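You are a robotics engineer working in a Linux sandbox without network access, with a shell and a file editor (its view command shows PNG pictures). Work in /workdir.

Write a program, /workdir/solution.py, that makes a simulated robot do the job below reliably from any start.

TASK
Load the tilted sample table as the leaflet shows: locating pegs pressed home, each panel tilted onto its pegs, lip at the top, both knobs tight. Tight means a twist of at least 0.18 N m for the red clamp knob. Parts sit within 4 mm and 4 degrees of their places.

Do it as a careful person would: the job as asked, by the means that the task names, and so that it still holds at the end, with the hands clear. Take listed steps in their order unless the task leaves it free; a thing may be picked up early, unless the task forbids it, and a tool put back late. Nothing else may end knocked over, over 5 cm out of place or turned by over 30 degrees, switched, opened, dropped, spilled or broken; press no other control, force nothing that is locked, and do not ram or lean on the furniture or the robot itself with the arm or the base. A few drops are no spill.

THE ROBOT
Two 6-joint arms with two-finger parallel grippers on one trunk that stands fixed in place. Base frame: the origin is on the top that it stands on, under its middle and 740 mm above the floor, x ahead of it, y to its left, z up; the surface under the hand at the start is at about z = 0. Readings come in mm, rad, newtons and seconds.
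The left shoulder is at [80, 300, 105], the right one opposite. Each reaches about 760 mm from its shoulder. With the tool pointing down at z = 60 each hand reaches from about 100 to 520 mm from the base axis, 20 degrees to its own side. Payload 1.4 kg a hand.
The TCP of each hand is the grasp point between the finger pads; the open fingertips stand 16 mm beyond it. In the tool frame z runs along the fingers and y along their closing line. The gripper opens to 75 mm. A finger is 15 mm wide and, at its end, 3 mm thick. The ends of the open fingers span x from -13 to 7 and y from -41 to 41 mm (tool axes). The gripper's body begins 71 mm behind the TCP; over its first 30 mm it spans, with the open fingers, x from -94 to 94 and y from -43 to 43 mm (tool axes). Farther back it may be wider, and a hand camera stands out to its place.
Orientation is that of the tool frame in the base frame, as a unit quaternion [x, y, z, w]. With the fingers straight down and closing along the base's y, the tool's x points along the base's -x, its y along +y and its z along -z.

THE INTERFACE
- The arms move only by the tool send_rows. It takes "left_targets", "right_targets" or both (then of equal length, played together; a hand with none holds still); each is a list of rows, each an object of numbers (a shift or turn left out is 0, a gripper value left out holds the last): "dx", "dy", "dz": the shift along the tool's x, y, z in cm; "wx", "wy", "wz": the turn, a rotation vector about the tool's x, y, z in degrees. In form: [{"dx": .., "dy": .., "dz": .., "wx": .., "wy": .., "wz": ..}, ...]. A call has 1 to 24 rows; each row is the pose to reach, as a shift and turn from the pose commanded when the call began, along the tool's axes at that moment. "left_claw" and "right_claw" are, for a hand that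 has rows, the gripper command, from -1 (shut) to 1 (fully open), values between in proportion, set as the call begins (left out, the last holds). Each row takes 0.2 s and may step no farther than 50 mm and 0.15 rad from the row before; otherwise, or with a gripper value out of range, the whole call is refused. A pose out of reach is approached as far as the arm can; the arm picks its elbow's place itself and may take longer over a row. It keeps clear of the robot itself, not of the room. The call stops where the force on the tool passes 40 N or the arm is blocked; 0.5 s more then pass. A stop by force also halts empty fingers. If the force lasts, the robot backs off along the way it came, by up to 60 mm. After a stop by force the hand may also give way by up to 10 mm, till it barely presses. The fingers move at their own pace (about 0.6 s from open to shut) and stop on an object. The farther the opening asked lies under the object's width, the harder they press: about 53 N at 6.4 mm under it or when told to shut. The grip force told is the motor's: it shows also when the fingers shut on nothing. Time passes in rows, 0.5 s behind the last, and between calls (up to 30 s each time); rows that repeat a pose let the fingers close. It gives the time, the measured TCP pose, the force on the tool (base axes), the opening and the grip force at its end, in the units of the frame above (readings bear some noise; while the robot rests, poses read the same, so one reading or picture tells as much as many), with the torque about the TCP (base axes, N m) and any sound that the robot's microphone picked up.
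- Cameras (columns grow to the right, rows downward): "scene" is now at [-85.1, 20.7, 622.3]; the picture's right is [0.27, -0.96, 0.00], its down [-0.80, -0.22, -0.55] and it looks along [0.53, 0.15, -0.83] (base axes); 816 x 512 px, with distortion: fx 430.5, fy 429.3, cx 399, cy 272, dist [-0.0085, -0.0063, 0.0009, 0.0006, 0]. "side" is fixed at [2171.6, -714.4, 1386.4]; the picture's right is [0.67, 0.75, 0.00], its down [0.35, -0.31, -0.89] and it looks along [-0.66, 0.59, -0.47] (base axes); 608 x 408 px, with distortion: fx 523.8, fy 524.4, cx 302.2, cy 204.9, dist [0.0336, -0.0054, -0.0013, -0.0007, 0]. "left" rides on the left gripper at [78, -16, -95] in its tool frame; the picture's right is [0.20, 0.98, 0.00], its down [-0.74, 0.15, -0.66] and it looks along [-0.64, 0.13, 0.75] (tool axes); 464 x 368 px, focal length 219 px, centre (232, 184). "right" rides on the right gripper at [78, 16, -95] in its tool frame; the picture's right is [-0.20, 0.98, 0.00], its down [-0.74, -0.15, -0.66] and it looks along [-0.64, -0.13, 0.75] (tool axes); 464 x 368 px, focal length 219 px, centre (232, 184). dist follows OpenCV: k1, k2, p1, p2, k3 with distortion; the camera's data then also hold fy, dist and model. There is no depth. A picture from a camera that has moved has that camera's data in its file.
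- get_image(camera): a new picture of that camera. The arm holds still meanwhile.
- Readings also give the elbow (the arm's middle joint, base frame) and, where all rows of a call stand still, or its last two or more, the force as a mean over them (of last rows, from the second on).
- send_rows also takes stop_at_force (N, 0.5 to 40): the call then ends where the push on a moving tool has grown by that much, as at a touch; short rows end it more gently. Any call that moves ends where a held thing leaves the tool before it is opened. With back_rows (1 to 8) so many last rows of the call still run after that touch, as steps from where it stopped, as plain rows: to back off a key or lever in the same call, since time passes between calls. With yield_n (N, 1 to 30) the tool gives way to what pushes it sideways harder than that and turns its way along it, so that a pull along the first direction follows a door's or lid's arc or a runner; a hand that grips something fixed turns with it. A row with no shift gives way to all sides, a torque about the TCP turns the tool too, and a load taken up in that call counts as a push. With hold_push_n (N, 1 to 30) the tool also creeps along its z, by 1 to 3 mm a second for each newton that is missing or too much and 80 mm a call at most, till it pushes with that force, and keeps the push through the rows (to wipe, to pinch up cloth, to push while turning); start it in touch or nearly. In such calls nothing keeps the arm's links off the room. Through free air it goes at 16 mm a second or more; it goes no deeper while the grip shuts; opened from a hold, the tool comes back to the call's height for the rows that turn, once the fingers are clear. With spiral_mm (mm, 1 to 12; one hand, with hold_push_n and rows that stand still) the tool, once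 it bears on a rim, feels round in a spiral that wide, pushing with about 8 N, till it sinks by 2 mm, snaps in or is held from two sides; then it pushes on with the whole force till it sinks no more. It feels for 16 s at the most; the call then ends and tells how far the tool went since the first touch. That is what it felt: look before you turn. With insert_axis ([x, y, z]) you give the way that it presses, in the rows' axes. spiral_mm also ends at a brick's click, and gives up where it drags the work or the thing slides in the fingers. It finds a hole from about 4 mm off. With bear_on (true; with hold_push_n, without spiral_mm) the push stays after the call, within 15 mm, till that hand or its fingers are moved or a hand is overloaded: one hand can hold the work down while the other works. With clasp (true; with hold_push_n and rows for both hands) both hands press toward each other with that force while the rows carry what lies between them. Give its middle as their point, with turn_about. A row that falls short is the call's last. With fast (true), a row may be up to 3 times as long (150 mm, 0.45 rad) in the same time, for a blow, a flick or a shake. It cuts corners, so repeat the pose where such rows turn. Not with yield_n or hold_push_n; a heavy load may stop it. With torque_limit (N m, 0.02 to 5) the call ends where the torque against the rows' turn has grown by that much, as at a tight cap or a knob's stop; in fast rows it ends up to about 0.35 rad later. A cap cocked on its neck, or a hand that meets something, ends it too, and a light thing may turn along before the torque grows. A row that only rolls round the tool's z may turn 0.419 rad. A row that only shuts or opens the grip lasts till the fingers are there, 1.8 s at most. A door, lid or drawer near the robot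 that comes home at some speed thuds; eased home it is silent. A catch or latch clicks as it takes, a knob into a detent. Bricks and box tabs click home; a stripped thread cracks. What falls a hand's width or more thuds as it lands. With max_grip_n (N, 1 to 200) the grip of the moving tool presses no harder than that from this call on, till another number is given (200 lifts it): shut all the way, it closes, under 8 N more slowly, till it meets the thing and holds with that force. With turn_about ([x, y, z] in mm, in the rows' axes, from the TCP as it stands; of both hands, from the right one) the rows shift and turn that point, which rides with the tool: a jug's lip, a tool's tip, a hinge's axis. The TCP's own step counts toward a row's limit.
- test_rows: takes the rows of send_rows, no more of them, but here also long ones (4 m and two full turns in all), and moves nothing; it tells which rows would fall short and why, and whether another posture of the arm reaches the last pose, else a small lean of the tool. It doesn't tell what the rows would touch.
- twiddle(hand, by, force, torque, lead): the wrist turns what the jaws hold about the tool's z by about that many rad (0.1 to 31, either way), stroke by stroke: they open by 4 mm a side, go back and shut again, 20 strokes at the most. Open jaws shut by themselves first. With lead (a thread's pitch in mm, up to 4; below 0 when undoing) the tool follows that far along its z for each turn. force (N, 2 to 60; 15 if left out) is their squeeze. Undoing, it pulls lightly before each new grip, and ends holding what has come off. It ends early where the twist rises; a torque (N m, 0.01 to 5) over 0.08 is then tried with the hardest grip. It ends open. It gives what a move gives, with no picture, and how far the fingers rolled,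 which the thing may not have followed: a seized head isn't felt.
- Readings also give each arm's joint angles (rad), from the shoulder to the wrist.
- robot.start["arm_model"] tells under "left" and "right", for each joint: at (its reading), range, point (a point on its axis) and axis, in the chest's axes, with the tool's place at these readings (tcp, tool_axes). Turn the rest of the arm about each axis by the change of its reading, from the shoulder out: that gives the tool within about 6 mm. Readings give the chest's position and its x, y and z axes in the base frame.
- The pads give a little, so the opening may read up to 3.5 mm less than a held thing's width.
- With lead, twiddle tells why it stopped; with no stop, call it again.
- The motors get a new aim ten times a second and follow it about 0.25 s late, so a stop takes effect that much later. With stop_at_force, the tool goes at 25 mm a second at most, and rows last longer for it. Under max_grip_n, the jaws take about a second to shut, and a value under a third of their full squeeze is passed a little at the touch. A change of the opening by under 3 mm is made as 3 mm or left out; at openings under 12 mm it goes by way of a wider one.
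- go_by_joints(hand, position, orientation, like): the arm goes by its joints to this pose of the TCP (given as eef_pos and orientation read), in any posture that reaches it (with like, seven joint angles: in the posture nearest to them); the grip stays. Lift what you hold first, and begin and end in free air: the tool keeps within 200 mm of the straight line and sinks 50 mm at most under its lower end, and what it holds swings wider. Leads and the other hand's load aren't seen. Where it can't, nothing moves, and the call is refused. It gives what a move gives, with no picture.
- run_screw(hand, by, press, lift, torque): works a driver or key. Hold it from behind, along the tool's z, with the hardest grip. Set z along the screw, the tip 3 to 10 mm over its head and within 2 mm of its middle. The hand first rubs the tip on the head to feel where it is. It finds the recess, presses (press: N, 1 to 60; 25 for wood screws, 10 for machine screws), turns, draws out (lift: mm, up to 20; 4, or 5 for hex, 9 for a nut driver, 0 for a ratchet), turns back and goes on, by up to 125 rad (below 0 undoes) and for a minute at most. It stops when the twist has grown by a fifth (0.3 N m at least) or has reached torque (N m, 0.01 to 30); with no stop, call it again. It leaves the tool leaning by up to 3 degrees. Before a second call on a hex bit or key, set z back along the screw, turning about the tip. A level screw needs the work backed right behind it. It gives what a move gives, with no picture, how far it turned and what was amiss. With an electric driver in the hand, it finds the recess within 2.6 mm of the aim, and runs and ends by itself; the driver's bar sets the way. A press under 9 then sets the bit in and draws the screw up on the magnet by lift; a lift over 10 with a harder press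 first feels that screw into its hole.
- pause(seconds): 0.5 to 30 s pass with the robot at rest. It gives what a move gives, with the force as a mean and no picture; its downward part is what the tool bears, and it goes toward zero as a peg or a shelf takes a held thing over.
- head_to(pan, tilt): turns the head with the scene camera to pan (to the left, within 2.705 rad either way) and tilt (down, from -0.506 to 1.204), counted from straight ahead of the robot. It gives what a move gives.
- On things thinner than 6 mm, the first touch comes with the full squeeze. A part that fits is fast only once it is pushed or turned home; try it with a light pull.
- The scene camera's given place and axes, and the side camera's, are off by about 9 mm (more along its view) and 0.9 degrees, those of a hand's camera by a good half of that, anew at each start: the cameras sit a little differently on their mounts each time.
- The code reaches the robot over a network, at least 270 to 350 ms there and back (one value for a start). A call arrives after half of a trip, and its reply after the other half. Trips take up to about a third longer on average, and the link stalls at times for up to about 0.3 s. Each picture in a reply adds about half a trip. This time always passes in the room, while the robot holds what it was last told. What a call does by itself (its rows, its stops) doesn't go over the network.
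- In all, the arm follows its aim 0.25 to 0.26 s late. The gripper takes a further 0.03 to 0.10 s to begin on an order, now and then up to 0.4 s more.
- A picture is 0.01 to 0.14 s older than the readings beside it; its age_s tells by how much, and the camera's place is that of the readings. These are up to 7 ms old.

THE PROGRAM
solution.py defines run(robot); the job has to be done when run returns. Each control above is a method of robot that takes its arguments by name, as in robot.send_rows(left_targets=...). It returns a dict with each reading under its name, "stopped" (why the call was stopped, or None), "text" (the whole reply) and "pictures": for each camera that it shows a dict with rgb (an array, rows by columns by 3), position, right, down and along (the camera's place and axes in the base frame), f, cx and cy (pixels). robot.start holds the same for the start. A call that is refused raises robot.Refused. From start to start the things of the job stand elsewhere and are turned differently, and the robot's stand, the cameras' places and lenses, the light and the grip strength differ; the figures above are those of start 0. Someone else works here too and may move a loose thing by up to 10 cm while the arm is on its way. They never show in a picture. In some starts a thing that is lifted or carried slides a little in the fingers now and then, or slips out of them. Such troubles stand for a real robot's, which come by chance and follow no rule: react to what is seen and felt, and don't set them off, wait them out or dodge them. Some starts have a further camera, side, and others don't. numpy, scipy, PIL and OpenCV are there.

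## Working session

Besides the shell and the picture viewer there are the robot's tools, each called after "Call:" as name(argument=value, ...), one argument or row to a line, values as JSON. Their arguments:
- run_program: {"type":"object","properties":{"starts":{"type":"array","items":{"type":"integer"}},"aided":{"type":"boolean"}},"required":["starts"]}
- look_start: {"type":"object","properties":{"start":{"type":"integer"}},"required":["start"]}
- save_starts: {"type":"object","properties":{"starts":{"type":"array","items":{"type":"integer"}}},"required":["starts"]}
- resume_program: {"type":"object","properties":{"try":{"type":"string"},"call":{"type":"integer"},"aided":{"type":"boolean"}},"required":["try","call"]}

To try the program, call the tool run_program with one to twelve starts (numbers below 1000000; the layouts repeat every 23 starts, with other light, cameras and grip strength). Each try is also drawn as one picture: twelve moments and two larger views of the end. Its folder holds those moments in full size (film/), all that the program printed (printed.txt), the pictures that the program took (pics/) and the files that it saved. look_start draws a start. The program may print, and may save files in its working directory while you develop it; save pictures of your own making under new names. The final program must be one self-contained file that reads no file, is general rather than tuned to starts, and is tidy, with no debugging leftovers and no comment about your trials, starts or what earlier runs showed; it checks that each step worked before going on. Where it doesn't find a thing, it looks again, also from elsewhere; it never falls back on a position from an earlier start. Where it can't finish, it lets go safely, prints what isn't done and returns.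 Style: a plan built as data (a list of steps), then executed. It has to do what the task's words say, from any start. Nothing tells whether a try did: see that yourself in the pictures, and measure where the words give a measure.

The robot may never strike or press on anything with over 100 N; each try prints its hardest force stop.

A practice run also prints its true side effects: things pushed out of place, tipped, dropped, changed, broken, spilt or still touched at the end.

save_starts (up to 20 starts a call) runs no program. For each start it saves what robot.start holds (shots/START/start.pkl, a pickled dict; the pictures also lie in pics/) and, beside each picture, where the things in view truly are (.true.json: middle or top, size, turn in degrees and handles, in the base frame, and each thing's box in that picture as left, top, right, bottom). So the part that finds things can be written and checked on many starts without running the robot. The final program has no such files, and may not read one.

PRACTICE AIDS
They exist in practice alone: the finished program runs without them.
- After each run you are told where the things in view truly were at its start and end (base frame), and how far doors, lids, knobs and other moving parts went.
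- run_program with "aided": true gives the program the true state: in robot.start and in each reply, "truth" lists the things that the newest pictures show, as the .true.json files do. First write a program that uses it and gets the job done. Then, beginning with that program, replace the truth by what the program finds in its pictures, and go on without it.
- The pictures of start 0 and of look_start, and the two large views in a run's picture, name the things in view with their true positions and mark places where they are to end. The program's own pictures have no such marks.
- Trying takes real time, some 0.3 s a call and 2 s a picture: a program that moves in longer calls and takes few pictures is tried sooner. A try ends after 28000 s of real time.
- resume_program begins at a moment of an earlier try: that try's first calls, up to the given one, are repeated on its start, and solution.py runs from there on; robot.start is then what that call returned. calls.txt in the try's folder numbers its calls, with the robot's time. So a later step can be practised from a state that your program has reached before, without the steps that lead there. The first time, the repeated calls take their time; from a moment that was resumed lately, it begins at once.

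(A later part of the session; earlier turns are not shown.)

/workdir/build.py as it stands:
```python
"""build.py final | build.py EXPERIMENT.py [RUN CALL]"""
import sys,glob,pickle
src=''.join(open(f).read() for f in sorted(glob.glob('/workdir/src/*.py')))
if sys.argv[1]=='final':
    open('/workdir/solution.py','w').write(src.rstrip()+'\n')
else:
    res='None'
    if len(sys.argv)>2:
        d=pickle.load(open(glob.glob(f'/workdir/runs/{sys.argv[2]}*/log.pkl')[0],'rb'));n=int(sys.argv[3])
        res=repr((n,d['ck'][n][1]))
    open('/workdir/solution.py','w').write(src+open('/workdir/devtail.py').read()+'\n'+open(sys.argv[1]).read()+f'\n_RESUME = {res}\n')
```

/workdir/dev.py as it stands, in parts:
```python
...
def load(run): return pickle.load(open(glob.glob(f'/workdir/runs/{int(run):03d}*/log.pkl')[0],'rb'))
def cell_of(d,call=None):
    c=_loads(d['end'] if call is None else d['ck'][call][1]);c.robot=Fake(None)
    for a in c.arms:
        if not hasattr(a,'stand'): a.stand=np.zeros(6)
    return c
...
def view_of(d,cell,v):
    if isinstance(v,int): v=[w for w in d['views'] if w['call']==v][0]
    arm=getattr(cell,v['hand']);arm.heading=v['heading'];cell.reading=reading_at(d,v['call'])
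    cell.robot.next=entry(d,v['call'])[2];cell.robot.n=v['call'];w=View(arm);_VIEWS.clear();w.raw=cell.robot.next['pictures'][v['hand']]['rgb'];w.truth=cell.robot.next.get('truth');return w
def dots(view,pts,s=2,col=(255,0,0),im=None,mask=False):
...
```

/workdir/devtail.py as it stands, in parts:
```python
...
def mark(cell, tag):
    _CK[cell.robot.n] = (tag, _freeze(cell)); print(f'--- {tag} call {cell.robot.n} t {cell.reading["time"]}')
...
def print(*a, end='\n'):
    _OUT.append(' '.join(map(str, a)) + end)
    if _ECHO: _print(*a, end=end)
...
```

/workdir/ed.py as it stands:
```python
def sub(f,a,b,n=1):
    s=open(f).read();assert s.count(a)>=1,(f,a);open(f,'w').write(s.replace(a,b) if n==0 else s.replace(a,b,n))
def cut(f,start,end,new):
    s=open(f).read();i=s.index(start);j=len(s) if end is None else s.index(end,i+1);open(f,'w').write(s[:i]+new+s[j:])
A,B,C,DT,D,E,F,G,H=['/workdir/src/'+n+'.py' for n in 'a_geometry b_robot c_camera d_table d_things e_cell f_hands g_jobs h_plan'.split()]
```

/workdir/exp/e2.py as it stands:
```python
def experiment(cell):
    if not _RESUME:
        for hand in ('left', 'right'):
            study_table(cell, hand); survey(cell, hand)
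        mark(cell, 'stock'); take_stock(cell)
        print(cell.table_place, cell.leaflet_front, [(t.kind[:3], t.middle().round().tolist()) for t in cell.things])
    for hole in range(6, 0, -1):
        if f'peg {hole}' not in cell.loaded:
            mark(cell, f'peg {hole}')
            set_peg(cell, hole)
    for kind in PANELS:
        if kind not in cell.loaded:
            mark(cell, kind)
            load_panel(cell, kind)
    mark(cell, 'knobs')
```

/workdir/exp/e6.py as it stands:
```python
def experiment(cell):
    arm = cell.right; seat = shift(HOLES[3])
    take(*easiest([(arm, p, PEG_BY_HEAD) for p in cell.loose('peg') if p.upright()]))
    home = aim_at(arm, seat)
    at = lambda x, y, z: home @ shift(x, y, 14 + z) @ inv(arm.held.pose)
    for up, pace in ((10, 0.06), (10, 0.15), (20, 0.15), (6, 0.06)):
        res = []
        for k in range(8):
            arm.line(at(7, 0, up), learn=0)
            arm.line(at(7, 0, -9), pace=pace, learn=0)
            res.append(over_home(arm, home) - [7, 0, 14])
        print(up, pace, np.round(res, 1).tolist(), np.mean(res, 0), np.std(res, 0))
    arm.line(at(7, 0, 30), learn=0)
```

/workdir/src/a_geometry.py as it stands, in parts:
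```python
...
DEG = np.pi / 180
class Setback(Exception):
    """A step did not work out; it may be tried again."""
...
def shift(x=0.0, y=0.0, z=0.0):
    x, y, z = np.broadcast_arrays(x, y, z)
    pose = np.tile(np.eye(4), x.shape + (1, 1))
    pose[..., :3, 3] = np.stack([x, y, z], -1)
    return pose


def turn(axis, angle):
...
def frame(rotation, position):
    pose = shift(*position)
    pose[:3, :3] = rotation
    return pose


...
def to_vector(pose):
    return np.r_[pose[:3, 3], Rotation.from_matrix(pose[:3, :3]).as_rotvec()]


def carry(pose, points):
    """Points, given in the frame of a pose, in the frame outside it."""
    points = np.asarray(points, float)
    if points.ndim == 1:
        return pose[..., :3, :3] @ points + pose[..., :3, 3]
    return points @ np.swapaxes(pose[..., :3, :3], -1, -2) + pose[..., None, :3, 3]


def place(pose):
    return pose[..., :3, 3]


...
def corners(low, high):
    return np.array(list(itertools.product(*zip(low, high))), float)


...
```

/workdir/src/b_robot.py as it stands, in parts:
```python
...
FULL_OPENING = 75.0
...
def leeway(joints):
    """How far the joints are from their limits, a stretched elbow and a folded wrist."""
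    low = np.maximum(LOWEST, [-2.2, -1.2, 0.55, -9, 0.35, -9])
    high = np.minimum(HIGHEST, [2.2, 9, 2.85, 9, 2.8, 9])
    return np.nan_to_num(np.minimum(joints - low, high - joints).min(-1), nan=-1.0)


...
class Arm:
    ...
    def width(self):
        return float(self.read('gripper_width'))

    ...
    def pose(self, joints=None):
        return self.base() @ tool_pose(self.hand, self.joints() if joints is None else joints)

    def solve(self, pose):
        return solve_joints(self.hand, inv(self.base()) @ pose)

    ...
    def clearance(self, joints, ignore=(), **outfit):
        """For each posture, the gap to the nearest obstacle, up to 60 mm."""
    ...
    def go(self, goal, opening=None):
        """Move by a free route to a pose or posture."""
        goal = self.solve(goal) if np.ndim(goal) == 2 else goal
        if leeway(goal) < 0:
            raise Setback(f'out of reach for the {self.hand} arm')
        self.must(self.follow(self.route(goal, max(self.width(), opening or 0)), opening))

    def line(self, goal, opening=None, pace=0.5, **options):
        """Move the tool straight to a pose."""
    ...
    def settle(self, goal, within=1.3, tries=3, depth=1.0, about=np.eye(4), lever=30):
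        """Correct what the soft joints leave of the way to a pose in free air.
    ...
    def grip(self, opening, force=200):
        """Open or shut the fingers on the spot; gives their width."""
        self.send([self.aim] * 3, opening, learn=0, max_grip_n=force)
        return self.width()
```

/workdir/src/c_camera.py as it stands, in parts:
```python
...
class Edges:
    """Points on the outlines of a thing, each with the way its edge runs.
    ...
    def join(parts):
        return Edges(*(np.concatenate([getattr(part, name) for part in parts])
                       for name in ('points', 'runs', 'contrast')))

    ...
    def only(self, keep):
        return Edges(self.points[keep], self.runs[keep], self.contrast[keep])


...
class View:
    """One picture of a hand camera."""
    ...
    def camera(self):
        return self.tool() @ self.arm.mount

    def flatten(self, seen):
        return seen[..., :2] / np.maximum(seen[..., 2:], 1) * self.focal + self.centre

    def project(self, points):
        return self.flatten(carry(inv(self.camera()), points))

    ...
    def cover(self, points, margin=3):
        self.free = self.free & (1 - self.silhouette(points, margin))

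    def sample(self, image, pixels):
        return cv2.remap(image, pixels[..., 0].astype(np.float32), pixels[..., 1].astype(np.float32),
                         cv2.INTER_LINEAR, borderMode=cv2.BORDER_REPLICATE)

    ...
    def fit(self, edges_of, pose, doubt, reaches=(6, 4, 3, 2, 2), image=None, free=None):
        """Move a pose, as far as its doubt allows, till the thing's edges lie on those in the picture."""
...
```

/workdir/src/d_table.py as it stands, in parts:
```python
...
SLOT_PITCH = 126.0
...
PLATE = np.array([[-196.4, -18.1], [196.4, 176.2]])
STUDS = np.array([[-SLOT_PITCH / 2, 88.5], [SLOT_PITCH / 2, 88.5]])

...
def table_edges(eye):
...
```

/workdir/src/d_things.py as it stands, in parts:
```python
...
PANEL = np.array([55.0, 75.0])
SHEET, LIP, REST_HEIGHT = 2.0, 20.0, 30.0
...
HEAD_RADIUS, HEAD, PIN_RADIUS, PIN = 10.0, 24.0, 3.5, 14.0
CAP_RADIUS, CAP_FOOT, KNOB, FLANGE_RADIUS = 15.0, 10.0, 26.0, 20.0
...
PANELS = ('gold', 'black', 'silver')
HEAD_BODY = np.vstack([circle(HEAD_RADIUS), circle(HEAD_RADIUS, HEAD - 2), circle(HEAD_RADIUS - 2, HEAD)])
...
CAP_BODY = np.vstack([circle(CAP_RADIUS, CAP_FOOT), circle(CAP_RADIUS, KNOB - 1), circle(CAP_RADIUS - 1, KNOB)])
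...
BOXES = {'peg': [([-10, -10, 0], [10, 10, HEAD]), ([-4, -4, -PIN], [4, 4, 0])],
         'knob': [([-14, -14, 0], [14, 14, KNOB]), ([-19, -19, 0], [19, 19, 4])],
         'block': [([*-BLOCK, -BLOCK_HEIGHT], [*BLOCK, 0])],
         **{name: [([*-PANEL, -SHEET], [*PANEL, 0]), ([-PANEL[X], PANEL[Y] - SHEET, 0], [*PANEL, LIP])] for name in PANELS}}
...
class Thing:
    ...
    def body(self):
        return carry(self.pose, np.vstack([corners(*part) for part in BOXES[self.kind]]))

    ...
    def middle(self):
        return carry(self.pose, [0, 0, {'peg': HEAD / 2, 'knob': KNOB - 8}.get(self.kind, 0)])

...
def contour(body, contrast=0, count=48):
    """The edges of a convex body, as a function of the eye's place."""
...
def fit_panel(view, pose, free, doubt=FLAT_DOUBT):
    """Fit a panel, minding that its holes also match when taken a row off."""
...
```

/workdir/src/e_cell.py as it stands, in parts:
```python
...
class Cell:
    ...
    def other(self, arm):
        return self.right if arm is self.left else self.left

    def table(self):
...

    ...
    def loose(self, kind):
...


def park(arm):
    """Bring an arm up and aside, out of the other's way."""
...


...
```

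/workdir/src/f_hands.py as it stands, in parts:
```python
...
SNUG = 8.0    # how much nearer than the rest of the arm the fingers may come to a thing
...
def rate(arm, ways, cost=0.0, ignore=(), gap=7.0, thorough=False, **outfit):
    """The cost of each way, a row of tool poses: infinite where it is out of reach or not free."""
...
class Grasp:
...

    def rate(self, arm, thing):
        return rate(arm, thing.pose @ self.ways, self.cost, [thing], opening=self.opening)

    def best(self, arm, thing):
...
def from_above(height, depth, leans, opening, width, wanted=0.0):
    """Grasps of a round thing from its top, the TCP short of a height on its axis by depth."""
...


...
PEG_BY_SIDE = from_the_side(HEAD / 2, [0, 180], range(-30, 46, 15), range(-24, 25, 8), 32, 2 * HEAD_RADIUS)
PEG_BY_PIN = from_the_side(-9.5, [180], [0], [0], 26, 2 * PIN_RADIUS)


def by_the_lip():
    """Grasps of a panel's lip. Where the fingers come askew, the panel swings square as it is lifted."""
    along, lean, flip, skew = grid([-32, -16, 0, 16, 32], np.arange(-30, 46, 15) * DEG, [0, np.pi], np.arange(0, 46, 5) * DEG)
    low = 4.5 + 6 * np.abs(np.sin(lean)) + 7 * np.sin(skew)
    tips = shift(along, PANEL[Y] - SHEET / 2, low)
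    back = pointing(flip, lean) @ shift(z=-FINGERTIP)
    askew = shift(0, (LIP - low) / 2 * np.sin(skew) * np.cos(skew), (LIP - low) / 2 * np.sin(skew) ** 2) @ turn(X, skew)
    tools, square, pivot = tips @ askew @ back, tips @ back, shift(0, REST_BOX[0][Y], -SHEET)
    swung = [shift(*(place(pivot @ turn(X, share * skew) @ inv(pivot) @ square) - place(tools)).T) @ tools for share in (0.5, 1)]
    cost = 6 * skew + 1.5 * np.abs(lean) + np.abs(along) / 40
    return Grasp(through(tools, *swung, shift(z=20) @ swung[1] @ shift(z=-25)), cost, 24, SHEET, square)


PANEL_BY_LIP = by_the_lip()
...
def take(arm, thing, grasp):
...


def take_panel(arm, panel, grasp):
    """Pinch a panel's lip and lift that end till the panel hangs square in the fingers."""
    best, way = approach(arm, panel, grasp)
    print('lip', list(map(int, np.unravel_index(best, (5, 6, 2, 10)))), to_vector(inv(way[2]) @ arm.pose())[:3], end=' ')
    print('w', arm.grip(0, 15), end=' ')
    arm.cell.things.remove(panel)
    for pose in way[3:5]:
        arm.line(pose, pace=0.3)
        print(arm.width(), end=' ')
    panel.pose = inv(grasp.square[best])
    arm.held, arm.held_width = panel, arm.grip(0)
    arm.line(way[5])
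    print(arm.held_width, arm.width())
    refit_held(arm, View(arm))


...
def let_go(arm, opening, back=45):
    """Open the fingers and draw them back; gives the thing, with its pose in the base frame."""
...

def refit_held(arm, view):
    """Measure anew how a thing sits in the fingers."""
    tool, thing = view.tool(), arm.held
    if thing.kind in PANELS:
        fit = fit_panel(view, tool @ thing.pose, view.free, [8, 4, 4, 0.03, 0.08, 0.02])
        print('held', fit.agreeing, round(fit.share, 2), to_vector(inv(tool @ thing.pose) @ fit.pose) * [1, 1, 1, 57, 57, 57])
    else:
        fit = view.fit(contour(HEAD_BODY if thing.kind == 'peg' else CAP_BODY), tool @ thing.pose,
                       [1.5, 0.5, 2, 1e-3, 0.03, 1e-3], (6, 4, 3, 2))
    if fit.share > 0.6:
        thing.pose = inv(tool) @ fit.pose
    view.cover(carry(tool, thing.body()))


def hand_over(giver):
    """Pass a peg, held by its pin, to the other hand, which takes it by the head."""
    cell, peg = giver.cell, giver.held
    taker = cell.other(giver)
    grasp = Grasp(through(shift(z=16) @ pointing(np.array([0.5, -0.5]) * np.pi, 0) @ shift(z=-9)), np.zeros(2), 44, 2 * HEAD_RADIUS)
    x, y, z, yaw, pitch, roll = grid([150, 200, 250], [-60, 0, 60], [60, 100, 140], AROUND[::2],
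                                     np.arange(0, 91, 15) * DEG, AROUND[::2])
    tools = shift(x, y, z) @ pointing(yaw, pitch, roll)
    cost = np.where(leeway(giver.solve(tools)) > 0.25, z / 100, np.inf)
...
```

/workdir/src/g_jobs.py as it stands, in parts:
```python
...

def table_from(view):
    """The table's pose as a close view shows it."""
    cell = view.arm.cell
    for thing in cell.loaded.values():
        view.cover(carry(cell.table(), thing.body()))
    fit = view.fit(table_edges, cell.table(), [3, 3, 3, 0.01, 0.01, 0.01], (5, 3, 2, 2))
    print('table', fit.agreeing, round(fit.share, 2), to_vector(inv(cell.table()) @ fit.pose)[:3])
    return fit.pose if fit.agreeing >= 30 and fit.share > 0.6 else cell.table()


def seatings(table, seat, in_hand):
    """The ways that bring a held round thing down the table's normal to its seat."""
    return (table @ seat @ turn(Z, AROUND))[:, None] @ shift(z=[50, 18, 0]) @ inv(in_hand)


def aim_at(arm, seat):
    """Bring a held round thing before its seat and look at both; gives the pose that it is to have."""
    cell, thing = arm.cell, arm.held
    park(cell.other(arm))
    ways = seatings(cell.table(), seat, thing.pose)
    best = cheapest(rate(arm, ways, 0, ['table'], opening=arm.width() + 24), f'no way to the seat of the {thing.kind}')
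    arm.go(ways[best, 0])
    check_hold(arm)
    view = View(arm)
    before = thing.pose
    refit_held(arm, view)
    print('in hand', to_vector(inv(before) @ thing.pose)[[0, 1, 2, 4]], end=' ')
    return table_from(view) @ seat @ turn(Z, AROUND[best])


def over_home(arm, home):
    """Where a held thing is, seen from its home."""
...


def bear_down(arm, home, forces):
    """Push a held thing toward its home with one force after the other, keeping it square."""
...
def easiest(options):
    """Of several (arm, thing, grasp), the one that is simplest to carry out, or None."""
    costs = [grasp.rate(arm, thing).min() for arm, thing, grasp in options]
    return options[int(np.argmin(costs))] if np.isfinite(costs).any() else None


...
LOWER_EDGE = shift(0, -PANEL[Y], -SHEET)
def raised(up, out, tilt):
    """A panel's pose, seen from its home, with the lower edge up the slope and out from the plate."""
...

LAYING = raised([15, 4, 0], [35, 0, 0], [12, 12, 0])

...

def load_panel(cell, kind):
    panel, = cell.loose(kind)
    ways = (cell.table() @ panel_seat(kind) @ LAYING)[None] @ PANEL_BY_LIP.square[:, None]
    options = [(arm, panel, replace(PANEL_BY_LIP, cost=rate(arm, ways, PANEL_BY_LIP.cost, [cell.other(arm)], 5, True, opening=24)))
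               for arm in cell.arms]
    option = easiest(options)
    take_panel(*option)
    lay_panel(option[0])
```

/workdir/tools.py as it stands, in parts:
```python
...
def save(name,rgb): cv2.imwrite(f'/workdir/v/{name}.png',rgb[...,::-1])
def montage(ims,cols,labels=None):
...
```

View /workdir/v/a.png

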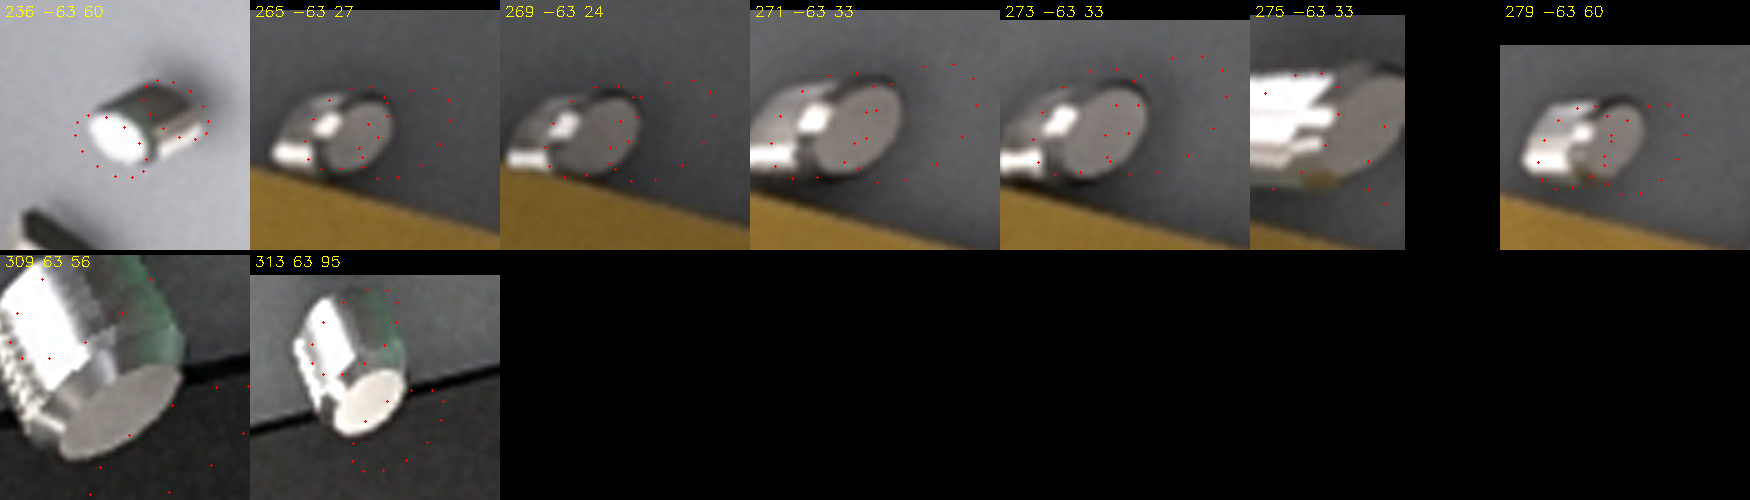

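```bash
cd /workdir && export OMP_NUM_THREADS=1 && cat > t2.py <<'E'
from dev import *
picks={236:(27,-1,120,140),265:(28,-1,110,135),269:(28,-1,105,135),271:(28,-1,116,127),273:(28,-1,110,133),279:(28,-1,115,141),309:(28,1,120,162),313:(28,1,119,152)}
obs=[]
for call,(run,s,u,v) in picks.items():
    d=load(run);c=cell_of(d,64 if run==27 else 250);c.loaded={};w=view_of(d,c,call)
    px=w.project(carry(c.table(),[63*s,88.5,8])).astype(int)
    T=w.fit(table_edges,c.table(),[3,3,3,.01,.01,.01],(5,3,2,2)).pose
    obs.append((inv(w.camera())@T,s,px-25+(np.array([u,v])+.5)/5-.5,w))
r=least_squares(lambda p:np.concatenate([w.flatten(carry(M,[s*p[0],p[1],p[2]]))-q for M,s,q,w in obs]),[63,88,10]);print(r.x,r.fun)
E
python3 t2.py
```

```text
[63.84 90.12 10.2 ] [ 2.13  1.82 -0.71  1.31  3.5  -3.71 -1.    1.03  0.96 -1.52 -1.73  2.87 -0.78  0.41  0.15 -0.41]
```

```bash
cd /workdir && export OMP_NUM_THREADS=1 && cat > t1.py <<'E'
from ed import *
sub(DT,"STUDS = np.array([[-SLOT_PITCH / 2, 88.5], [SLOT_PITCH / 2, 88.5]])","STUDS = np.array([[-SLOT_PITCH / 2, 90], [SLOT_PITCH / 2, 90]])\nSTUD_RADIUS, STUD = 4.0, 10.0")
sub(C,'''    def sample(self''','''    def hide(self, thing, outer):
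        """Leave out what a thing fills, whose pose is given in an outer frame."""
        for part in BOXES[thing.kind]:
            self.cover(carry(outer @ thing.pose, corners(*part)), 2)

    def sample(self''')
sub(G,"view.cover(carry(cell.table(), thing.body()))","view.hide(thing, cell.table())")
sub(G,"if fit.agreeing >= 30 and fit.share > 0.6","if fit.agreeing >= 12 and fit.share > 0.65")
cut(F,'def refit_held(','def hand_over','''SLIPS = [shift(x, 0, z) @ turn(Y, angle * DEG) for x, z, angle in itertools.product((0, -4, 4), (0, 4, 8), (0, -7, 7, -14, 14))]


def refit_held(arm, view):
    """Measure anew how a thing sits in the fingers; tells whether it shows there."""
    tool, thing = view.tool(), arm.held
    if thing.kind in PANELS:
        edges, doubt = panel_edges, [8, 4, 4, 0.04, 0.08, 0.02]
    else:
        edges, doubt = contour(HEAD_BODY if thing.kind == 'peg' else CAP_BODY), [2, 0.5, 2, 1e-3, 0.03, 1e-3]
    fit = view.fit(edges, tool @ thing.pose, doubt, (7, 5, 3, 2, 2))
    if fit.share < 0.66:
        fit = max((view.fit(edges, tool @ slip @ thing.pose, doubt, (7, 5, 3, 2, 2)) for slip in SLIPS), key=lambda fit: fit.support)
        print('SLIP?', end=' ')
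    print('held', fit.agreeing, round(fit.share, 2), (to_vector(inv(tool @ thing.pose) @ fit.pose) * [1, 1, 1, 57, 57, 57]).round(1), end=' ')
    if fit.share > 0.55:
        thing.pose = inv(tool) @ fit.pose
    view.hide(thing, tool)
    return fit.share > 0.55


''')
sub(G,"""    before = thing.pose
    refit_held(arm, view)
    print('in hand', to_vector(inv(before) @ thing.pose)[[0, 1, 2, 4]], end=' ')
""","""    refit_held(arm, view)
""")
cut(G,"LAYING = ","def load_panel",'''LAYING = raised([26, 16, 14, -4, -4], [42, 12, -3, -3, -2], [12, 12, 12, 12, -1.5])


def panel_seat(kind):
    return shift(SLOT_PITCH * (PANELS.index(kind) - 1), HEAD_RADIUS + PANEL[Y], SHEET)


def off_home(home, pose):
    """How a panel's lower edge lies off its home: a shift in mm and a turn in degrees."""
    return to_vector(inv(home @ LOWER_EDGE) @ pose @ LOWER_EDGE) / [1, 1, 1, DEG, DEG, DEG]


def tilt_in(arm, seat):
    """Stand a held panel on its pegs and tilt it onto the plate; tells whether it lies in its slot."""
    panel, view = arm.held, View(arm)
    refit_held(arm, view)
    way = table_from(view) @ seat @ LAYING @ inv(panel.pose)
    for goal, within in zip(way, (3, 1.5)):
        arm.line(goal, pace=0.3)
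        arm.settle(goal, within, depth=0.3, about=panel.pose @ LOWER_EDGE, lever=60)
        print(off_home(arm.cell.table() @ seat, arm.pose() @ panel.pose).round(1), end=' ')
    for goal in way[2:]:
        arm.line(goal, pace=0.2, learn=0)
    view = View(arm)
    shows = refit_held(arm, view)
    off = off_home(table_from(view) @ seat, view.tool() @ panel.pose)
    print('flat', off.round(1))
    if shows and np.all(np.abs(off) < [4.5, 4, 4, 3, 3, 3]):
        return True
    for goal in way[1::-1]:
        arm.line(goal, pace=0.3, learn=0)
    return False


def lay_panel(arm):
    cell, panel = arm.cell, arm.held
    seat = panel_seat(panel.kind)
    park(cell.other(arm))
    arm.go(cell.table() @ seat @ LAYING[0] @ inv(panel.pose))
    for _ in range(4):
        if tilt_in(arm, seat):
            let_go(arm, 18, 50)
            arm.grip(FULL_OPENING)
            view = View(arm)
            fit = fit_panel(view, panel.pose, view.free, [4, 4, 4, 0.04, 0.04, 0.04])
            view.hide(Thing(panel.kind, fit.pose), np.eye(4))
            print('final', fit.agreeing, round(fit.share, 2), off_home(table_from(view) @ seat, fit.pose).round(1))
            cell.loaded[panel.kind] = Thing(panel.kind, seat)
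            return
    raise Setback(f'the {panel.kind} panel does not go into its slot')


''')
sub(G,"print('table', fit.agreeing, round(fit.share, 2), to_vector(inv(cell.table()) @ fit.pose)[:3])","print('table', fit.agreeing, round(fit.share, 2), to_vector(inv(cell.table()) @ fit.pose)[:3].round(1), end=' ')")
sub(F,"""    for pose in way[3:5]:
""","""    for pose in way[3:5] if norm(place(way[4] - way[2])) > 1 else []:
""")
E
python3 t1.py; python3 build.py exp/e2.py 027 250
```

```text
(no output)
```

Call:
resume_program(
  try="027_start0",
  call=250,
)

```text
start 0: the program ran to its end; ended at 613 s after 63 calls; force stops 0; side effects: none; picture: runs/029_start0/film.png
truly, at the start (base frame, mm): silver sample panel middle [152.0, 460.0, 41.0], turned -122.0 degrees; gold sample panel middle [440.0, 510.0, 41.0], turned -112.0 degrees; black sample panel middle [523.0, -87.0, 41.0], turned -61.0 degrees; white locating peg middle [220.0, 33.0, 10.0], turned -3.0 degrees; white locating peg middle [277.0, 3.0, 10.0], turned -16.0 degrees; white locating peg middle [238.0, -120.0, 25.0], turned -90.0 degrees; white locating peg middle [292.0, -120.0, 25.0], turned -90.0 degrees; white locating peg middle [277.0, -253.0, 10.0], turned 42.0 degrees; white locating peg middle [292.0, -172.0, 25.0], turned -90.0 degrees; red clamp knob middle [417.0, -219.0, 13.0], turned -47.0 degrees; red clamp knob middle [435.0, -332.0, 13.0], turned -76.0 degrees; peg block middle [265.0, -120.0, 10.0], turned -90.0 degrees; panel rest middle [152.0, 460.0, 15.0], turned -122.0 degrees; panel rest middle [523.0, -87.0, 15.0], turned -61.0 degrees; panel rest middle [440.0, 510.0, 15.0], turned -112.0 degrees; batch tag carton middle [700.0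, -435.0, 45.0], turned -101.0 degrees
truly, at the end (base frame, mm): silver sample panel middle [152.0, 460.0, 41.0], turned -122.0 degrees; gold sample panel middle [382.0, 324.0, 133.0], turned -90.0 degrees; black sample panel middle [382.0, 199.0, 133.0], turned -90.0 degrees; white locating peg middle [328.0, 295.0, 67.0], turned -70.0 degrees; white locating peg middle [328.0, 231.0, 67.0], turned -90.0 degrees; white locating peg middle [329.0, 105.0, 67.0], turned -97.0 degrees; white locating peg middle [329.0, 169.0, 67.0], turned -69.0 degrees; white locating peg middle [328.0, 357.0, 67.0], turned -45.0 degrees; white locating peg middle [329.0, 43.0, 67.0], turned -68.0 degrees; red clamp knob middle [417.0, -219.0, 13.0], turned -47.0 degrees; red clamp knob middle [435.0, -332.0, 13.0], turned -76.0 degrees; panel rest middle [152.0, 460.0, 15.0], turned -122.0 degrees; panel rest middle [441.0, 509.0, 15.0], turned -112.0 degrees; panel rest middle [523.0, -87.0, 15.0], turned -61.0 degrees; peg block middle [265.0, -120.0, 10.0], turned -90.0 degrees
~~~~~~~~~~^^^^^^
  File "solution.py", line 1755, in experiment
    load_panel(cell, kind)
    ~~~~~~~~~~^^^^^^^^^^^^
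  File "solution.py", line 1667, in load_panel
    take_panel(*option)
    ~~~~~~~~~~^^^^^^^^^
TypeError: <run_path>.take_panel() argument after * must be an iterable, not NoneType


calls 313 pictures 10 cpu 3.9
```

```bash
cd /workdir; cat runs/029*/out.txt | cut -c1-400
```

```text
--- gold call 250 t 501.8
lip [1, 2, 1, 6] [-0.31  0.45  2.54] w 7.5 4.3 1.7 1.2 1.2
held 312 0.99 [-0.2  1.  -0.1  0.2  0.6  0.2] held 223 0.71 [-0.1 -0.1 -0.2 -0.3 -0.2  0. ] table 0 0.0 [ 0.  0. -0.] [ 1.5 25.9 42.7 12.6  0.6 -0.1] [-0.2 17.  12.8 12.6  0.4 -0.2] held 314 1.0 [0.1 0.  0.3 0.1 0.3 0. ] table 25 0.81 [1.  1.  0.3] flat [-0.1 -0.9 -1.3 -0.5  0.2 -0.2]
table 41 0.73 [-0.8  1.5  0.5] final 372 0.98 [ 1.2 -1.2 -2.2 -0.2  0.3  0.2]
--- black call 279 t 549.9
lip [2, 4, 1, 6] [0.55 0.1  0.72] w 8.1 4.6 1.7 1.2 1.2
held 280 0.89 [ 1.1 -0.7  0.2  0.5  0.   0.4] held 216 0.69 [-0.2 -0.2 -0.3 -0.4 -0.2  0.2] table 19 0.9 [-0.6 -1.3  0.4] [ 1.4 22.2 39.7 12.  -0.2  0.4] [ 0.2 12.7 10.9 11.8  0.1  0.3] held 262 0.83 [ 0.5  0.2  0.3  0.4  0.1 -0.1] table 26 0.87 [-1.2 -0.3  0.3] flat [ 1.6 -0.3 -0.3 -0.7 -0.2 -0.1]
table 37 0.88 [-0.6  0.1  0.6] final 241 0.64 [ 0.7 -0.5 -1.3 -0.8 -0.1  0.1]
--- silver call 313 t 612.3
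Traceback (most recent call last):
  File "solution.py", line 1733, in run
    experiment(cell)
    ~~~~~~~~~~^^^^^^
  File "solution.py", line 1755, in experiment
    load_panel(cell, kind)
    ~~~~~~~~~~^^^^^^^^^^^^
  File "solution.py", line 1667, in load_panel
    take_panel(*option)
    ~~~~~~~~~~^^^^^^^^^
TypeError: <run_path>.take_panel() argument after * must be an iterable, not NoneType
```

```bash
cd /workdir && export OMP_NUM_THREADS=1 && cat > t2.py <<'E'
from dev import *
d=load(29);c=cell_of(d,313);a=c.left;p=c.loose('silver')[0]
print(to_vector(p.pose),[(t.kind,t.middle().round()) for t in c.things])
ways = (c.table() @ panel_seat('silver') @ LAYING)[None] @ PANEL_BY_LIP.square[:, None]
r1=rate(a, ways, PANEL_BY_LIP.cost, [c.right], 5, True, opening=24)
r2=rate(a,p.pose@PANEL_BY_LIP.ways,PANEL_BY_LIP.cost,[p],thorough=True,opening=24)
for r in (r1,r2): print(np.isfinite(r).reshape(5,6,2,10).sum(-1).transpose(2,0,1))
i=np.ravel_multi_index((2,1,1,0),(5,6,2,10));q=a.solve(ways[i]);print(leeway(q),a.clearance(q,[c.right],snug=SNUG,opening=24))
i=np.ravel_multi_index((2,2,1,0),(5,6,2,10));q=a.solve(ways[i]);print(q,leeway(q),a.clearance(q,[c.right],snug=SNUG,opening=24))
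i=np.ravel_multi_index((2,2,0,0),(5,6,2,10));q=a.solve(p.pose@PANEL_BY_LIP.ways[i]);print(q,leeway(q))
E
python3 t2.py
```

```text
[152.11 461.22  32.97  -0.02   0.    -2.13] [('block', array([ 268., -117.,   19.])), ('silver', array([152., 461.,  33.])), ('knob', array([ 419., -217.,   17.])), ('knob', array([ 438., -330.,   18.]))]
[[[0 5 4 5 6 0]
  [0 5 4 5 6 0]
  [0 5 4 5 6 0]
  [0 5 4 5 6 0]
  [0 5 4 5 6 0]]

 [[5 5 4 0 0 0]
  [5 5 4 0 0 0]
  [5 5 0 0 0 0]
  [5 5 0 0 0 0]
  [5 5 0 0 0 0]]]
[[[0 0 0 0 0 0]
  [0 0 0 0 0 0]
  [0 0 0 0 0 0]
  [0 0 0 0 0 0]
  [0 0 0 0 0 0]]

 [[0 2 6 9 3 0]
  [0 3 6 6 0 0]
  [0 3 6 3 0 0]
  [0 3 5 1 0 0]
  [0 3 3 0 0 0]]]
[0.18 0.2  0.21 0.2  0.16] [50.74 48.38 33.38 33.38  2.18]
[[ 0.78 -0.27  1.96  0.59  2.21  2.04]
 [ 0.74 -0.24  2.05  0.45  2.18  2.01]
 [ 0.71 -0.21  2.08  0.38  2.16  1.99]
 [ 0.74 -0.24  2.15  0.36  2.19  2.01]
 [ 0.62 -0.05  1.89  0.62  2.    2.04]] [0.02 0.05 0.07 0.04 0.02] [50.73 48.19 33.19 33.19  1.98]
[[-0.58 -0.43  2.22  1.37  1.59 -2.71]
 [-0.58 -0.43  2.36  1.23  1.59 -2.72]
 [-0.58 -0.42  2.43  1.15  1.59 -2.72]
 [-0.58 -0.42  2.43  1.15  1.59 -2.72]
 [-0.58 -0.42  2.43  1.15  1.59 -2.72]
 [-0.58 -0.43  2.26  1.33  1.59 -2.71]] [-0.65 -0.66 -0.66 -0.66 -0.66 -0.65]
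```

```bash
cd /workdir && export OMP_NUM_THREADS=1 && cat > t1.py <<'E'
from ed import *
sub(G,"panel_seat(kind) @ LAYING)[None]","panel_seat(kind) @ np.array([*LAYING[:2], np.eye(4)]))[None]")
sub(F,"""    def rate(self, arm, thing):
        return rate(arm, thing.pose @ self.ways, self.cost, [thing], opening=self.opening)
""","""    def rate(self, arm, thing, *ignore):
        return rate(arm, thing.pose @ self.ways, self.cost, [thing, *ignore], opening=self.opening)
""")
sub(G,"grasp.rate(arm, thing).min()","grasp.rate(arm, thing, arm.cell.other(arm)).min()")
open(G,'a').write('''
''')
sub(F,"def by_the_lip","KNOB_BY_CAP = from_above(KNOB - 9, 8, [0], 52, 2 * CAP_RADIUS)\n\n\ndef by_the_lip")
sub(F,"2 * PIN_RADIUS)\n\n\nKNOB_BY","2 * PIN_RADIUS)\nKNOB_BY")
open('exp/e2.py','a').write('''    arm = cell.right
    take(*easiest([(arm, k, KNOB_BY_CAP) for k in cell.loose('knob')]))
    print(arm.held_width)
    home = aim_at(arm, shift(*STUDS[1], SHEET))
    cell.home = home
    mark(cell, 'held')
''')
E
python3 t1.py; python3 build.py exp/e2.py 029 313
```

```text
(no output)
```

Call:
resume_program(
  try="029_start0",
  call=313,
)

```text
start 0: the program ran to its end; ended at 688 s after 39 calls; force stops 0; side effects: tt knob1 is still touched; picture: runs/030_start0/film.png
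truly, at the start (base frame, mm): silver sample panel middle [152.0, 460.0, 41.0], turned -122.0 degrees; gold sample panel middle [440.0, 510.0, 41.0], turned -112.0 degrees; black sample panel middle [523.0, -87.0, 41.0], turned -61.0 degrees; white locating peg middle [220.0, 33.0, 10.0], turned -3.0 degrees; white locating peg middle [277.0, 3.0, 10.0], turned -16.0 degrees; white locating peg middle [238.0, -120.0, 25.0], turned -90.0 degrees; white locating peg middle [292.0, -120.0, 25.0], turned -90.0 degrees; white locating peg middle [277.0, -253.0, 10.0], turned 42.0 degrees; white locating peg middle [292.0, -172.0, 25.0], turned -90.0 degrees; red clamp knob middle [417.0, -219.0, 13.0], turned -47.0 degrees; red clamp knob middle [435.0, -332.0, 13.0], turned -76.0 degrees; peg block middle [265.0, -120.0, 10.0], turned -90.0 degrees; panel rest middle [152.0, 460.0, 15.0], turned -122.0 degrees; panel rest middle [523.0, -87.0, 15.0], turned -61.0 degrees; panel rest middle [440.0, 510.0, 15.0], turned -112.0 degrees; batch tag carton middle [700.0, -435.0, 45.0], turned -101.0 degrees
truly, at the end (base frame, mm): silver sample panel middle [382.0, 74.0, 133.0], turned -90.0 degrees; gold sample panel middle [382.0, 324.0, 133.0], turned -90.0 degrees; black sample panel middle [382.0, 199.0, 133.0], turned -90.0 degrees; white locating peg middle [328.0, 295.0, 67.0], turned -70.0 degrees; white locating peg middle [328.0, 231.0, 67.0], turned -90.0 degrees; white locating peg middle [329.0, 105.0, 67.0], turned -97.0 degrees; white locating peg middle [329.0, 169.0, 67.0], turned -69.0 degrees; white locating peg middle [328.0, 357.0, 67.0], turned -45.0 degrees; white locating peg middle [329.0, 43.0, 67.0], turned -68.0 degrees; red clamp knob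 middle [417.0, -219.0, 13.0], turned -47.0 degrees; red clamp knob middle [346.0, 134.0, 174.0], turned -8.0 degrees; panel rest middle [152.0, 460.0, 15.0], turned -122.0 degrees; peg block middle [265.0, -120.0, 10.0], turned -90.0 degrees; panel rest middle [523.0, -87.0, 15.0], turned -61.0 degrees; panel rest middle [441.0, 509.0, 15.0], turned -112.0 degrees
 0.1 -0.2  0.  -0.2] table 30 0.64 [ 1.1  3.4 -0.9] flat [ 1.6  3.6 -2.2 -0.2 -0.1  0.4]
table 50 0.65 [ 0.6  1.9 -3.1] final 346 0.98 [ 0.9  4.7 -2.1 -0.   0.2  0.3]
--- knobs call 342 t 664.9
30.2
held 22 1.0 [ 0.4  0.4 -1.3 -0.   0.3 -0. ] table 39 0.83 [-0.3  0.4  0.2] --- held call 352 t 687.7

calls 352 pictures 7 cpu 2.6
```

```bash
cd /workdir; cat runs/030*/out.txt | cut -c1-400
```

```text
--- silver call 313 t 612.3
lip [2, 1, 1, 0] [ 0.27 -0.54  1.7 ] w 1.7 1.4 1.4
held 315 0.99 [-1.9  1.1  0.3  0.3  0.3  0.3] held 236 0.74 [-0.1 -0.   0.2 -0.  -0.1  0.1] table 19 0.51 [ 0.1  1.1 -1.2] [-1.  21.7 43.6 11.6  0.  -0.4] [-1.7 14.3 10.3 11.8 -0.2 -0.2] held 314 0.99 [-0.2 -0.1  0.1 -0.2  0.  -0.2] table 30 0.64 [ 1.1  3.4 -0.9] flat [ 1.6  3.6 -2.2 -0.2 -0.1  0.4]
table 50 0.65 [ 0.6  1.9 -3.1] final 346 0.98 [ 0.9  4.7 -2.1 -0.   0.2  0.3]
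--- knobs call 342 t 664.9
30.2
held 22 1.0 [ 0.4  0.4 -1.3 -0.   0.3 -0. ] table 39 0.83 [-0.3  0.4  0.2] --- held call 352 t 687.7
```

```bash
cd /workdir && export OMP_NUM_THREADS=1 && cat > t2.py <<'E'
from dev import *
d=load(30);c=cell_of(d,352);ims=[]
for v in [d['views'][i] for i in (3,4,6)]:
    w=view_of(d,c,v)
    for t in c.loaded.values(): w.hide(t,c.table())
    f=w.fit(table_edges,c.table(),[3,3,3,.01,.01,.01],(5,3,2,2));print(v['call'],f.agreeing,f.share,to_vector(inv(c.table())@f.pose))
    E_=table_edges(carry(inv(f.pose),place(w.camera())))
    P=carry(f.pose,E_.points);P=P[w.shows(w.project(P))]
    im=dots(w,P,s=2,mask=True)
    for t in c.loaded.values():
        if t.kind=='peg': im=dots(w,carry(f.pose@t.pose,contour(HEAD_BODY)(carry(inv(f.pose@t.pose),place(w.camera()))).points),im=im,col=(0,0,255))
    ims.append(im)
save('a',montage(ims[1:],2))
E
python3 t2.py
```

```text
338 22 0.5365853658536586 [ 1.    2.48 -1.23 -0.    0.    0.  ]
342 46 0.5974025974025974 [ 0.61  1.82 -3.29 -0.    0.    0.  ]
352 39 0.8125 [-0.32  0.38  0.03  0.   -0.   -0.  ]
```

View /workdir/v/a.png

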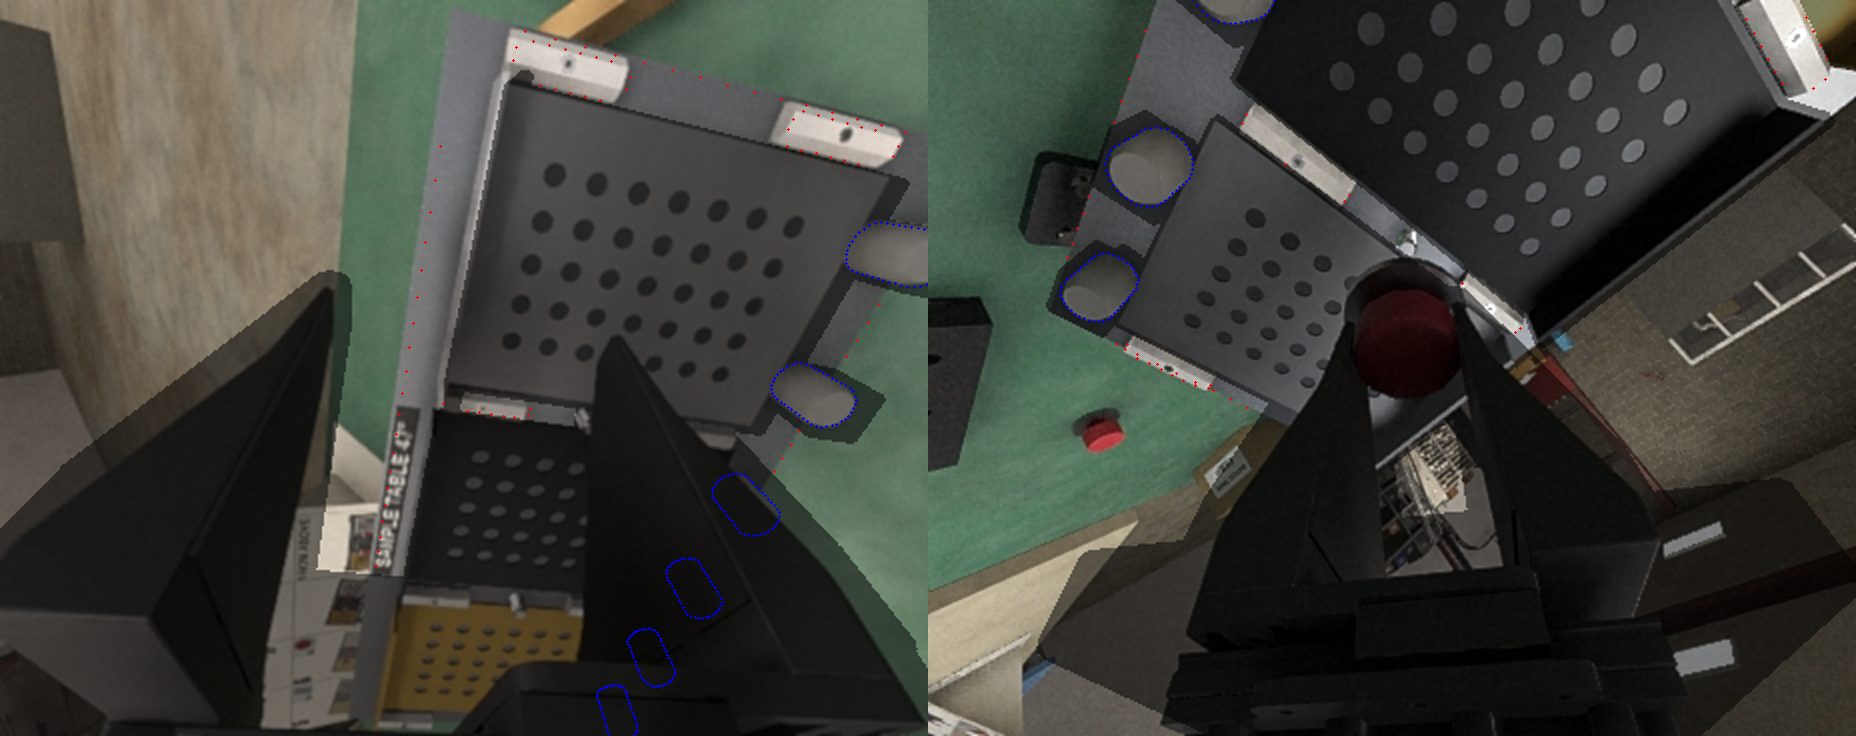

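```bash
cd /workdir && export OMP_NUM_THREADS=1 && cat > t1.py <<'E'
from ed import *
cut(G,"def table_from(","def seatings(",'''def table_from(view):
    """The table's pose as a close view shows it, with the pegs that are in it as further marks."""
    cell = view.arm.cell
    pegs = [thing for thing in cell.loaded.values() if thing.kind == 'peg']
    for thing in cell.loaded.values():
        if thing not in pegs:
            view.hide(thing, cell.table())

    def edges(eye):
        bare = table_edges(eye)
        for peg in pegs:
            bare = bare.only(norm(bare.points - place(peg.pose), axis=-1) > HEAD_RADIUS)
        return Edges.join([bare] + [contour(carry(peg.pose, HEAD_BODY), 0, 16)(eye) for peg in pegs])

    fits = [view.fit(edges, cell.table(), [3, 3, 3, 0.01, 0.01, 0.01], reaches) for reaches in ((5, 3, 2, 2), (12, 9, 6, 4, 3, 2, 2))]
    fit = max(fits, key=lambda fit: fit.support)
    print('table', fit.agreeing, round(fit.share, 2), to_vector(inv(cell.table()) @ fit.pose)[:3].round(1), end=' ')
    return fit.pose if fit.agreeing >= 12 and fit.share > 0.6 else cell.table()


''')
sub(G,"raised([26, 16, 14, -4, -4]","raised([26, 16, 14, -7, -6]")
sub(G,"let_go(arm, 18, 50)","let_go(arm, 32, 50)")
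E
python3 t1.py; cat > t2.py <<'E'
from dev import *
import dev
for run,idx,ck in ((30,(2,3,4),313),(29,(2,3,4),250),(29,(7,8,9),279),(30,(6,),352)):
  d=load(run);c=cell_of(d,ck)
  for v in [d['views'][i] for i in idx]:
    w=view_of(d,c,v)
    if ck!=352:
        kind={313:'silver',250:'gold',279:'black'}[ck]
        best=max((w.fit(panel_edges,c.table()@panel_seat(kind)@r,[6,6,6,.05,.05,.05],(12,9,7,5,3,2)) for r in (np.eye(4),LAYING[0],raised(20,42,12))),key=lambda f:f.support)
        w.hide(Thing(kind,best.pose),np.eye(4))
    T=table_from(w);print(v['call'],off_home(T@panel_seat(kind),best.pose).round(1),best.share)
E
python3 t2.py; cat > exp/e7.py <<'E'
def experiment(cell):
    arm = cell.right; home = cell.home
    at = lambda x, y, z: home @ shift(x, y, 8 + z) @ inv(arm.held.pose)
    for x, y in [(0,0)]*5 + [(2,0),(-2,0),(0,2),(0,-2),(4,0),(-4,0),(0,4),(0,-4),(7,0),(0,-7),(0,7),(0,0),(0,0)]:
        arm.line(at(x, y, 10), learn=0)
        arm.line(at(x, y, -8), pace=0.13, learn=0); a = over_home(arm, home)
        r = bear_down(arm, home, [6, 9, 9])
        print((x, y), a.round(1), over_home(arm, home).round(1), r.get('heard'), arm.width())
    View(arm)
E
python3 build.py exp/e7.py 030 352
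```

```text
table 38 0.61 [ 1.6  4.7 -0.7] 326 [-5.  14.4 41.8 10.7  0.4 -1. ] 0.7350157728706624
table 30 0.54 [ 1.2  3.2 -1. ] 338 [ 1.8 -4.2 -2.2  0.1 -0.1  0.4] 0.309375
table 69 0.7 [ 1.2  4.2 -2.2] 342 [ 1.6 -3.6 -2.4  4.5 -6.4  1. ] 0.28653295128939826
table 0 0.0 [ 0.  0. -0.] 265 [ 3.  21.6 43.3 11.  -0.7  0.2] 0.7165605095541401
table 29 0.83 [1.3 0.5 0.9] 275 [-0.4 -1.1 -1.8 -0.6  0.2  0.1] 1.0
table 58 0.83 [-1.   1.4  0.1] 279 [ 1.3 -1.3 -1.8 -0.4  0.3  0.3] 0.9867724867724867
table 35 0.95 [-1.1 -1.2 -0.7] 297 [ 3.8 21.  42.3 11.1 -0.5  1.2] 0.6487341772151899
table 60 0.91 [-0.7 -0.6 -0.5] 309 [ 5.6  1.2  1.3 -0.7 -1.4  1.8] 0.5451612903225806
table 84 0.84 [-0.3 -0.1  0.3] 313 [ 3.7  1.2  0.5 -0.9 -1.3  0.6] 0.6068601583113457
table 71 0.84 [-0.4  0.4 -0.2] 352 [ 3.9  0.6  1.  -0.7 -1.2  0.6] 0.6068601583113457
```

Call:
resume_program(
  try="030_start0",
  call=352,
)

```text
start 0: the program ran to its end; ended at 775 s after 55 calls; force stops 0; side effects: tt knob1 is still touched; picture: runs/031_start0/film.png
truly, at the start (base frame, mm): silver sample panel middle [152.0, 460.0, 41.0], turned -122.0 degrees; gold sample panel middle [440.0, 510.0, 41.0], turned -112.0 degrees; black sample panel middle [523.0, -87.0, 41.0], turned -61.0 degrees; white locating peg middle [220.0, 33.0, 10.0], turned -3.0 degrees; white locating peg middle [277.0, 3.0, 10.0], turned -16.0 degrees; white locating peg middle [238.0, -120.0, 25.0], turned -90.0 degrees; white locating peg middle [292.0, -120.0, 25.0], turned -90.0 degrees; white locating peg middle [277.0, -253.0, 10.0], turned 42.0 degrees; white locating peg middle [292.0, -172.0, 25.0], turned -90.0 degrees; red clamp knob middle [417.0, -219.0, 13.0], turned -47.0 degrees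; red clamp knob middle [435.0, -332.0, 13.0], turned -76.0 degrees; peg block middle [265.0, -120.0, 10.0], turned -90.0 degrees; panel rest middle [152.0, 460.0, 15.0], turned -122.0 degrees; panel rest middle [523.0, -87.0, 15.0], turned -61.0 degrees; panel rest middle [440.0, 510.0, 15.0], turned -112.0 degrees; batch tag carton middle [700.0, -435.0, 45.0], turned -101.0 degrees
truly, at the end (base frame, mm): silver sample panel middle [382.0, 74.0, 133.0], turned -90.0 degrees; gold sample panel middle [382.0, 324.0, 133.0], turned -90.0 degrees; black sample panel middle [382.0, 199.0, 133.0], turned -90.0 degrees; white locating peg middle [328.0, 295.0, 67.0], turned -70.0 degrees; white locating peg middle [328.0, 231.0, 67.0], turned -90.0 degrees; white locating peg middle [329.0, 105.0, 67.0], turned -97.0 degrees; white locating peg middle [329.0, 169.0, 67.0], turned -69.0 degrees; white locating peg middle [328.0, 357.0, 67.0], turned -45.0 degrees; white locating peg middle [329.0, 43.0, 67.0], turned -68.0 degrees; red clamp knob middle [417.0, -219.0, 13.0], turned -47.0 degrees; red clamp knob middle [377.0, 137.0, 144.0], turned -11.0 degrees; panel rest middle [152.0, 460.0, 15.0], turned -122.0 degrees; panel rest middle [523.0, -87.0, 15.0], turned -61.0 degrees; peg block middle [265.0, -120.0, 10.0], turned -90.0 degrees; panel rest middle [441.0, 509.0, 15.0], turned -112.0 degrees
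[ 0.3 -0.5  7.2] [ 0.4 -1.5  5.3] None 30.2
(7, 0) [ 1.7 -0.3  7.2] [ 0.8 -1.1  5.9] None 30.2
(0, -7) [ 0.2 -0.6  7.3] [ 0.7 -1.3  5.7] None 30.2
(0, 7) [ 0.7 -0.7  7.4] [ 0.6 -1.8  5.3] None 30.2
(0, 0) [-0.  -0.8  7.2] [ 0.1 -1.4  5.4] None 30.2
(0, 0) [ 0.6 -0.5  6.4] [ 0.6 -1.   6. ] None 30.2

calls 407 pictures 1 cpu 0.3
```

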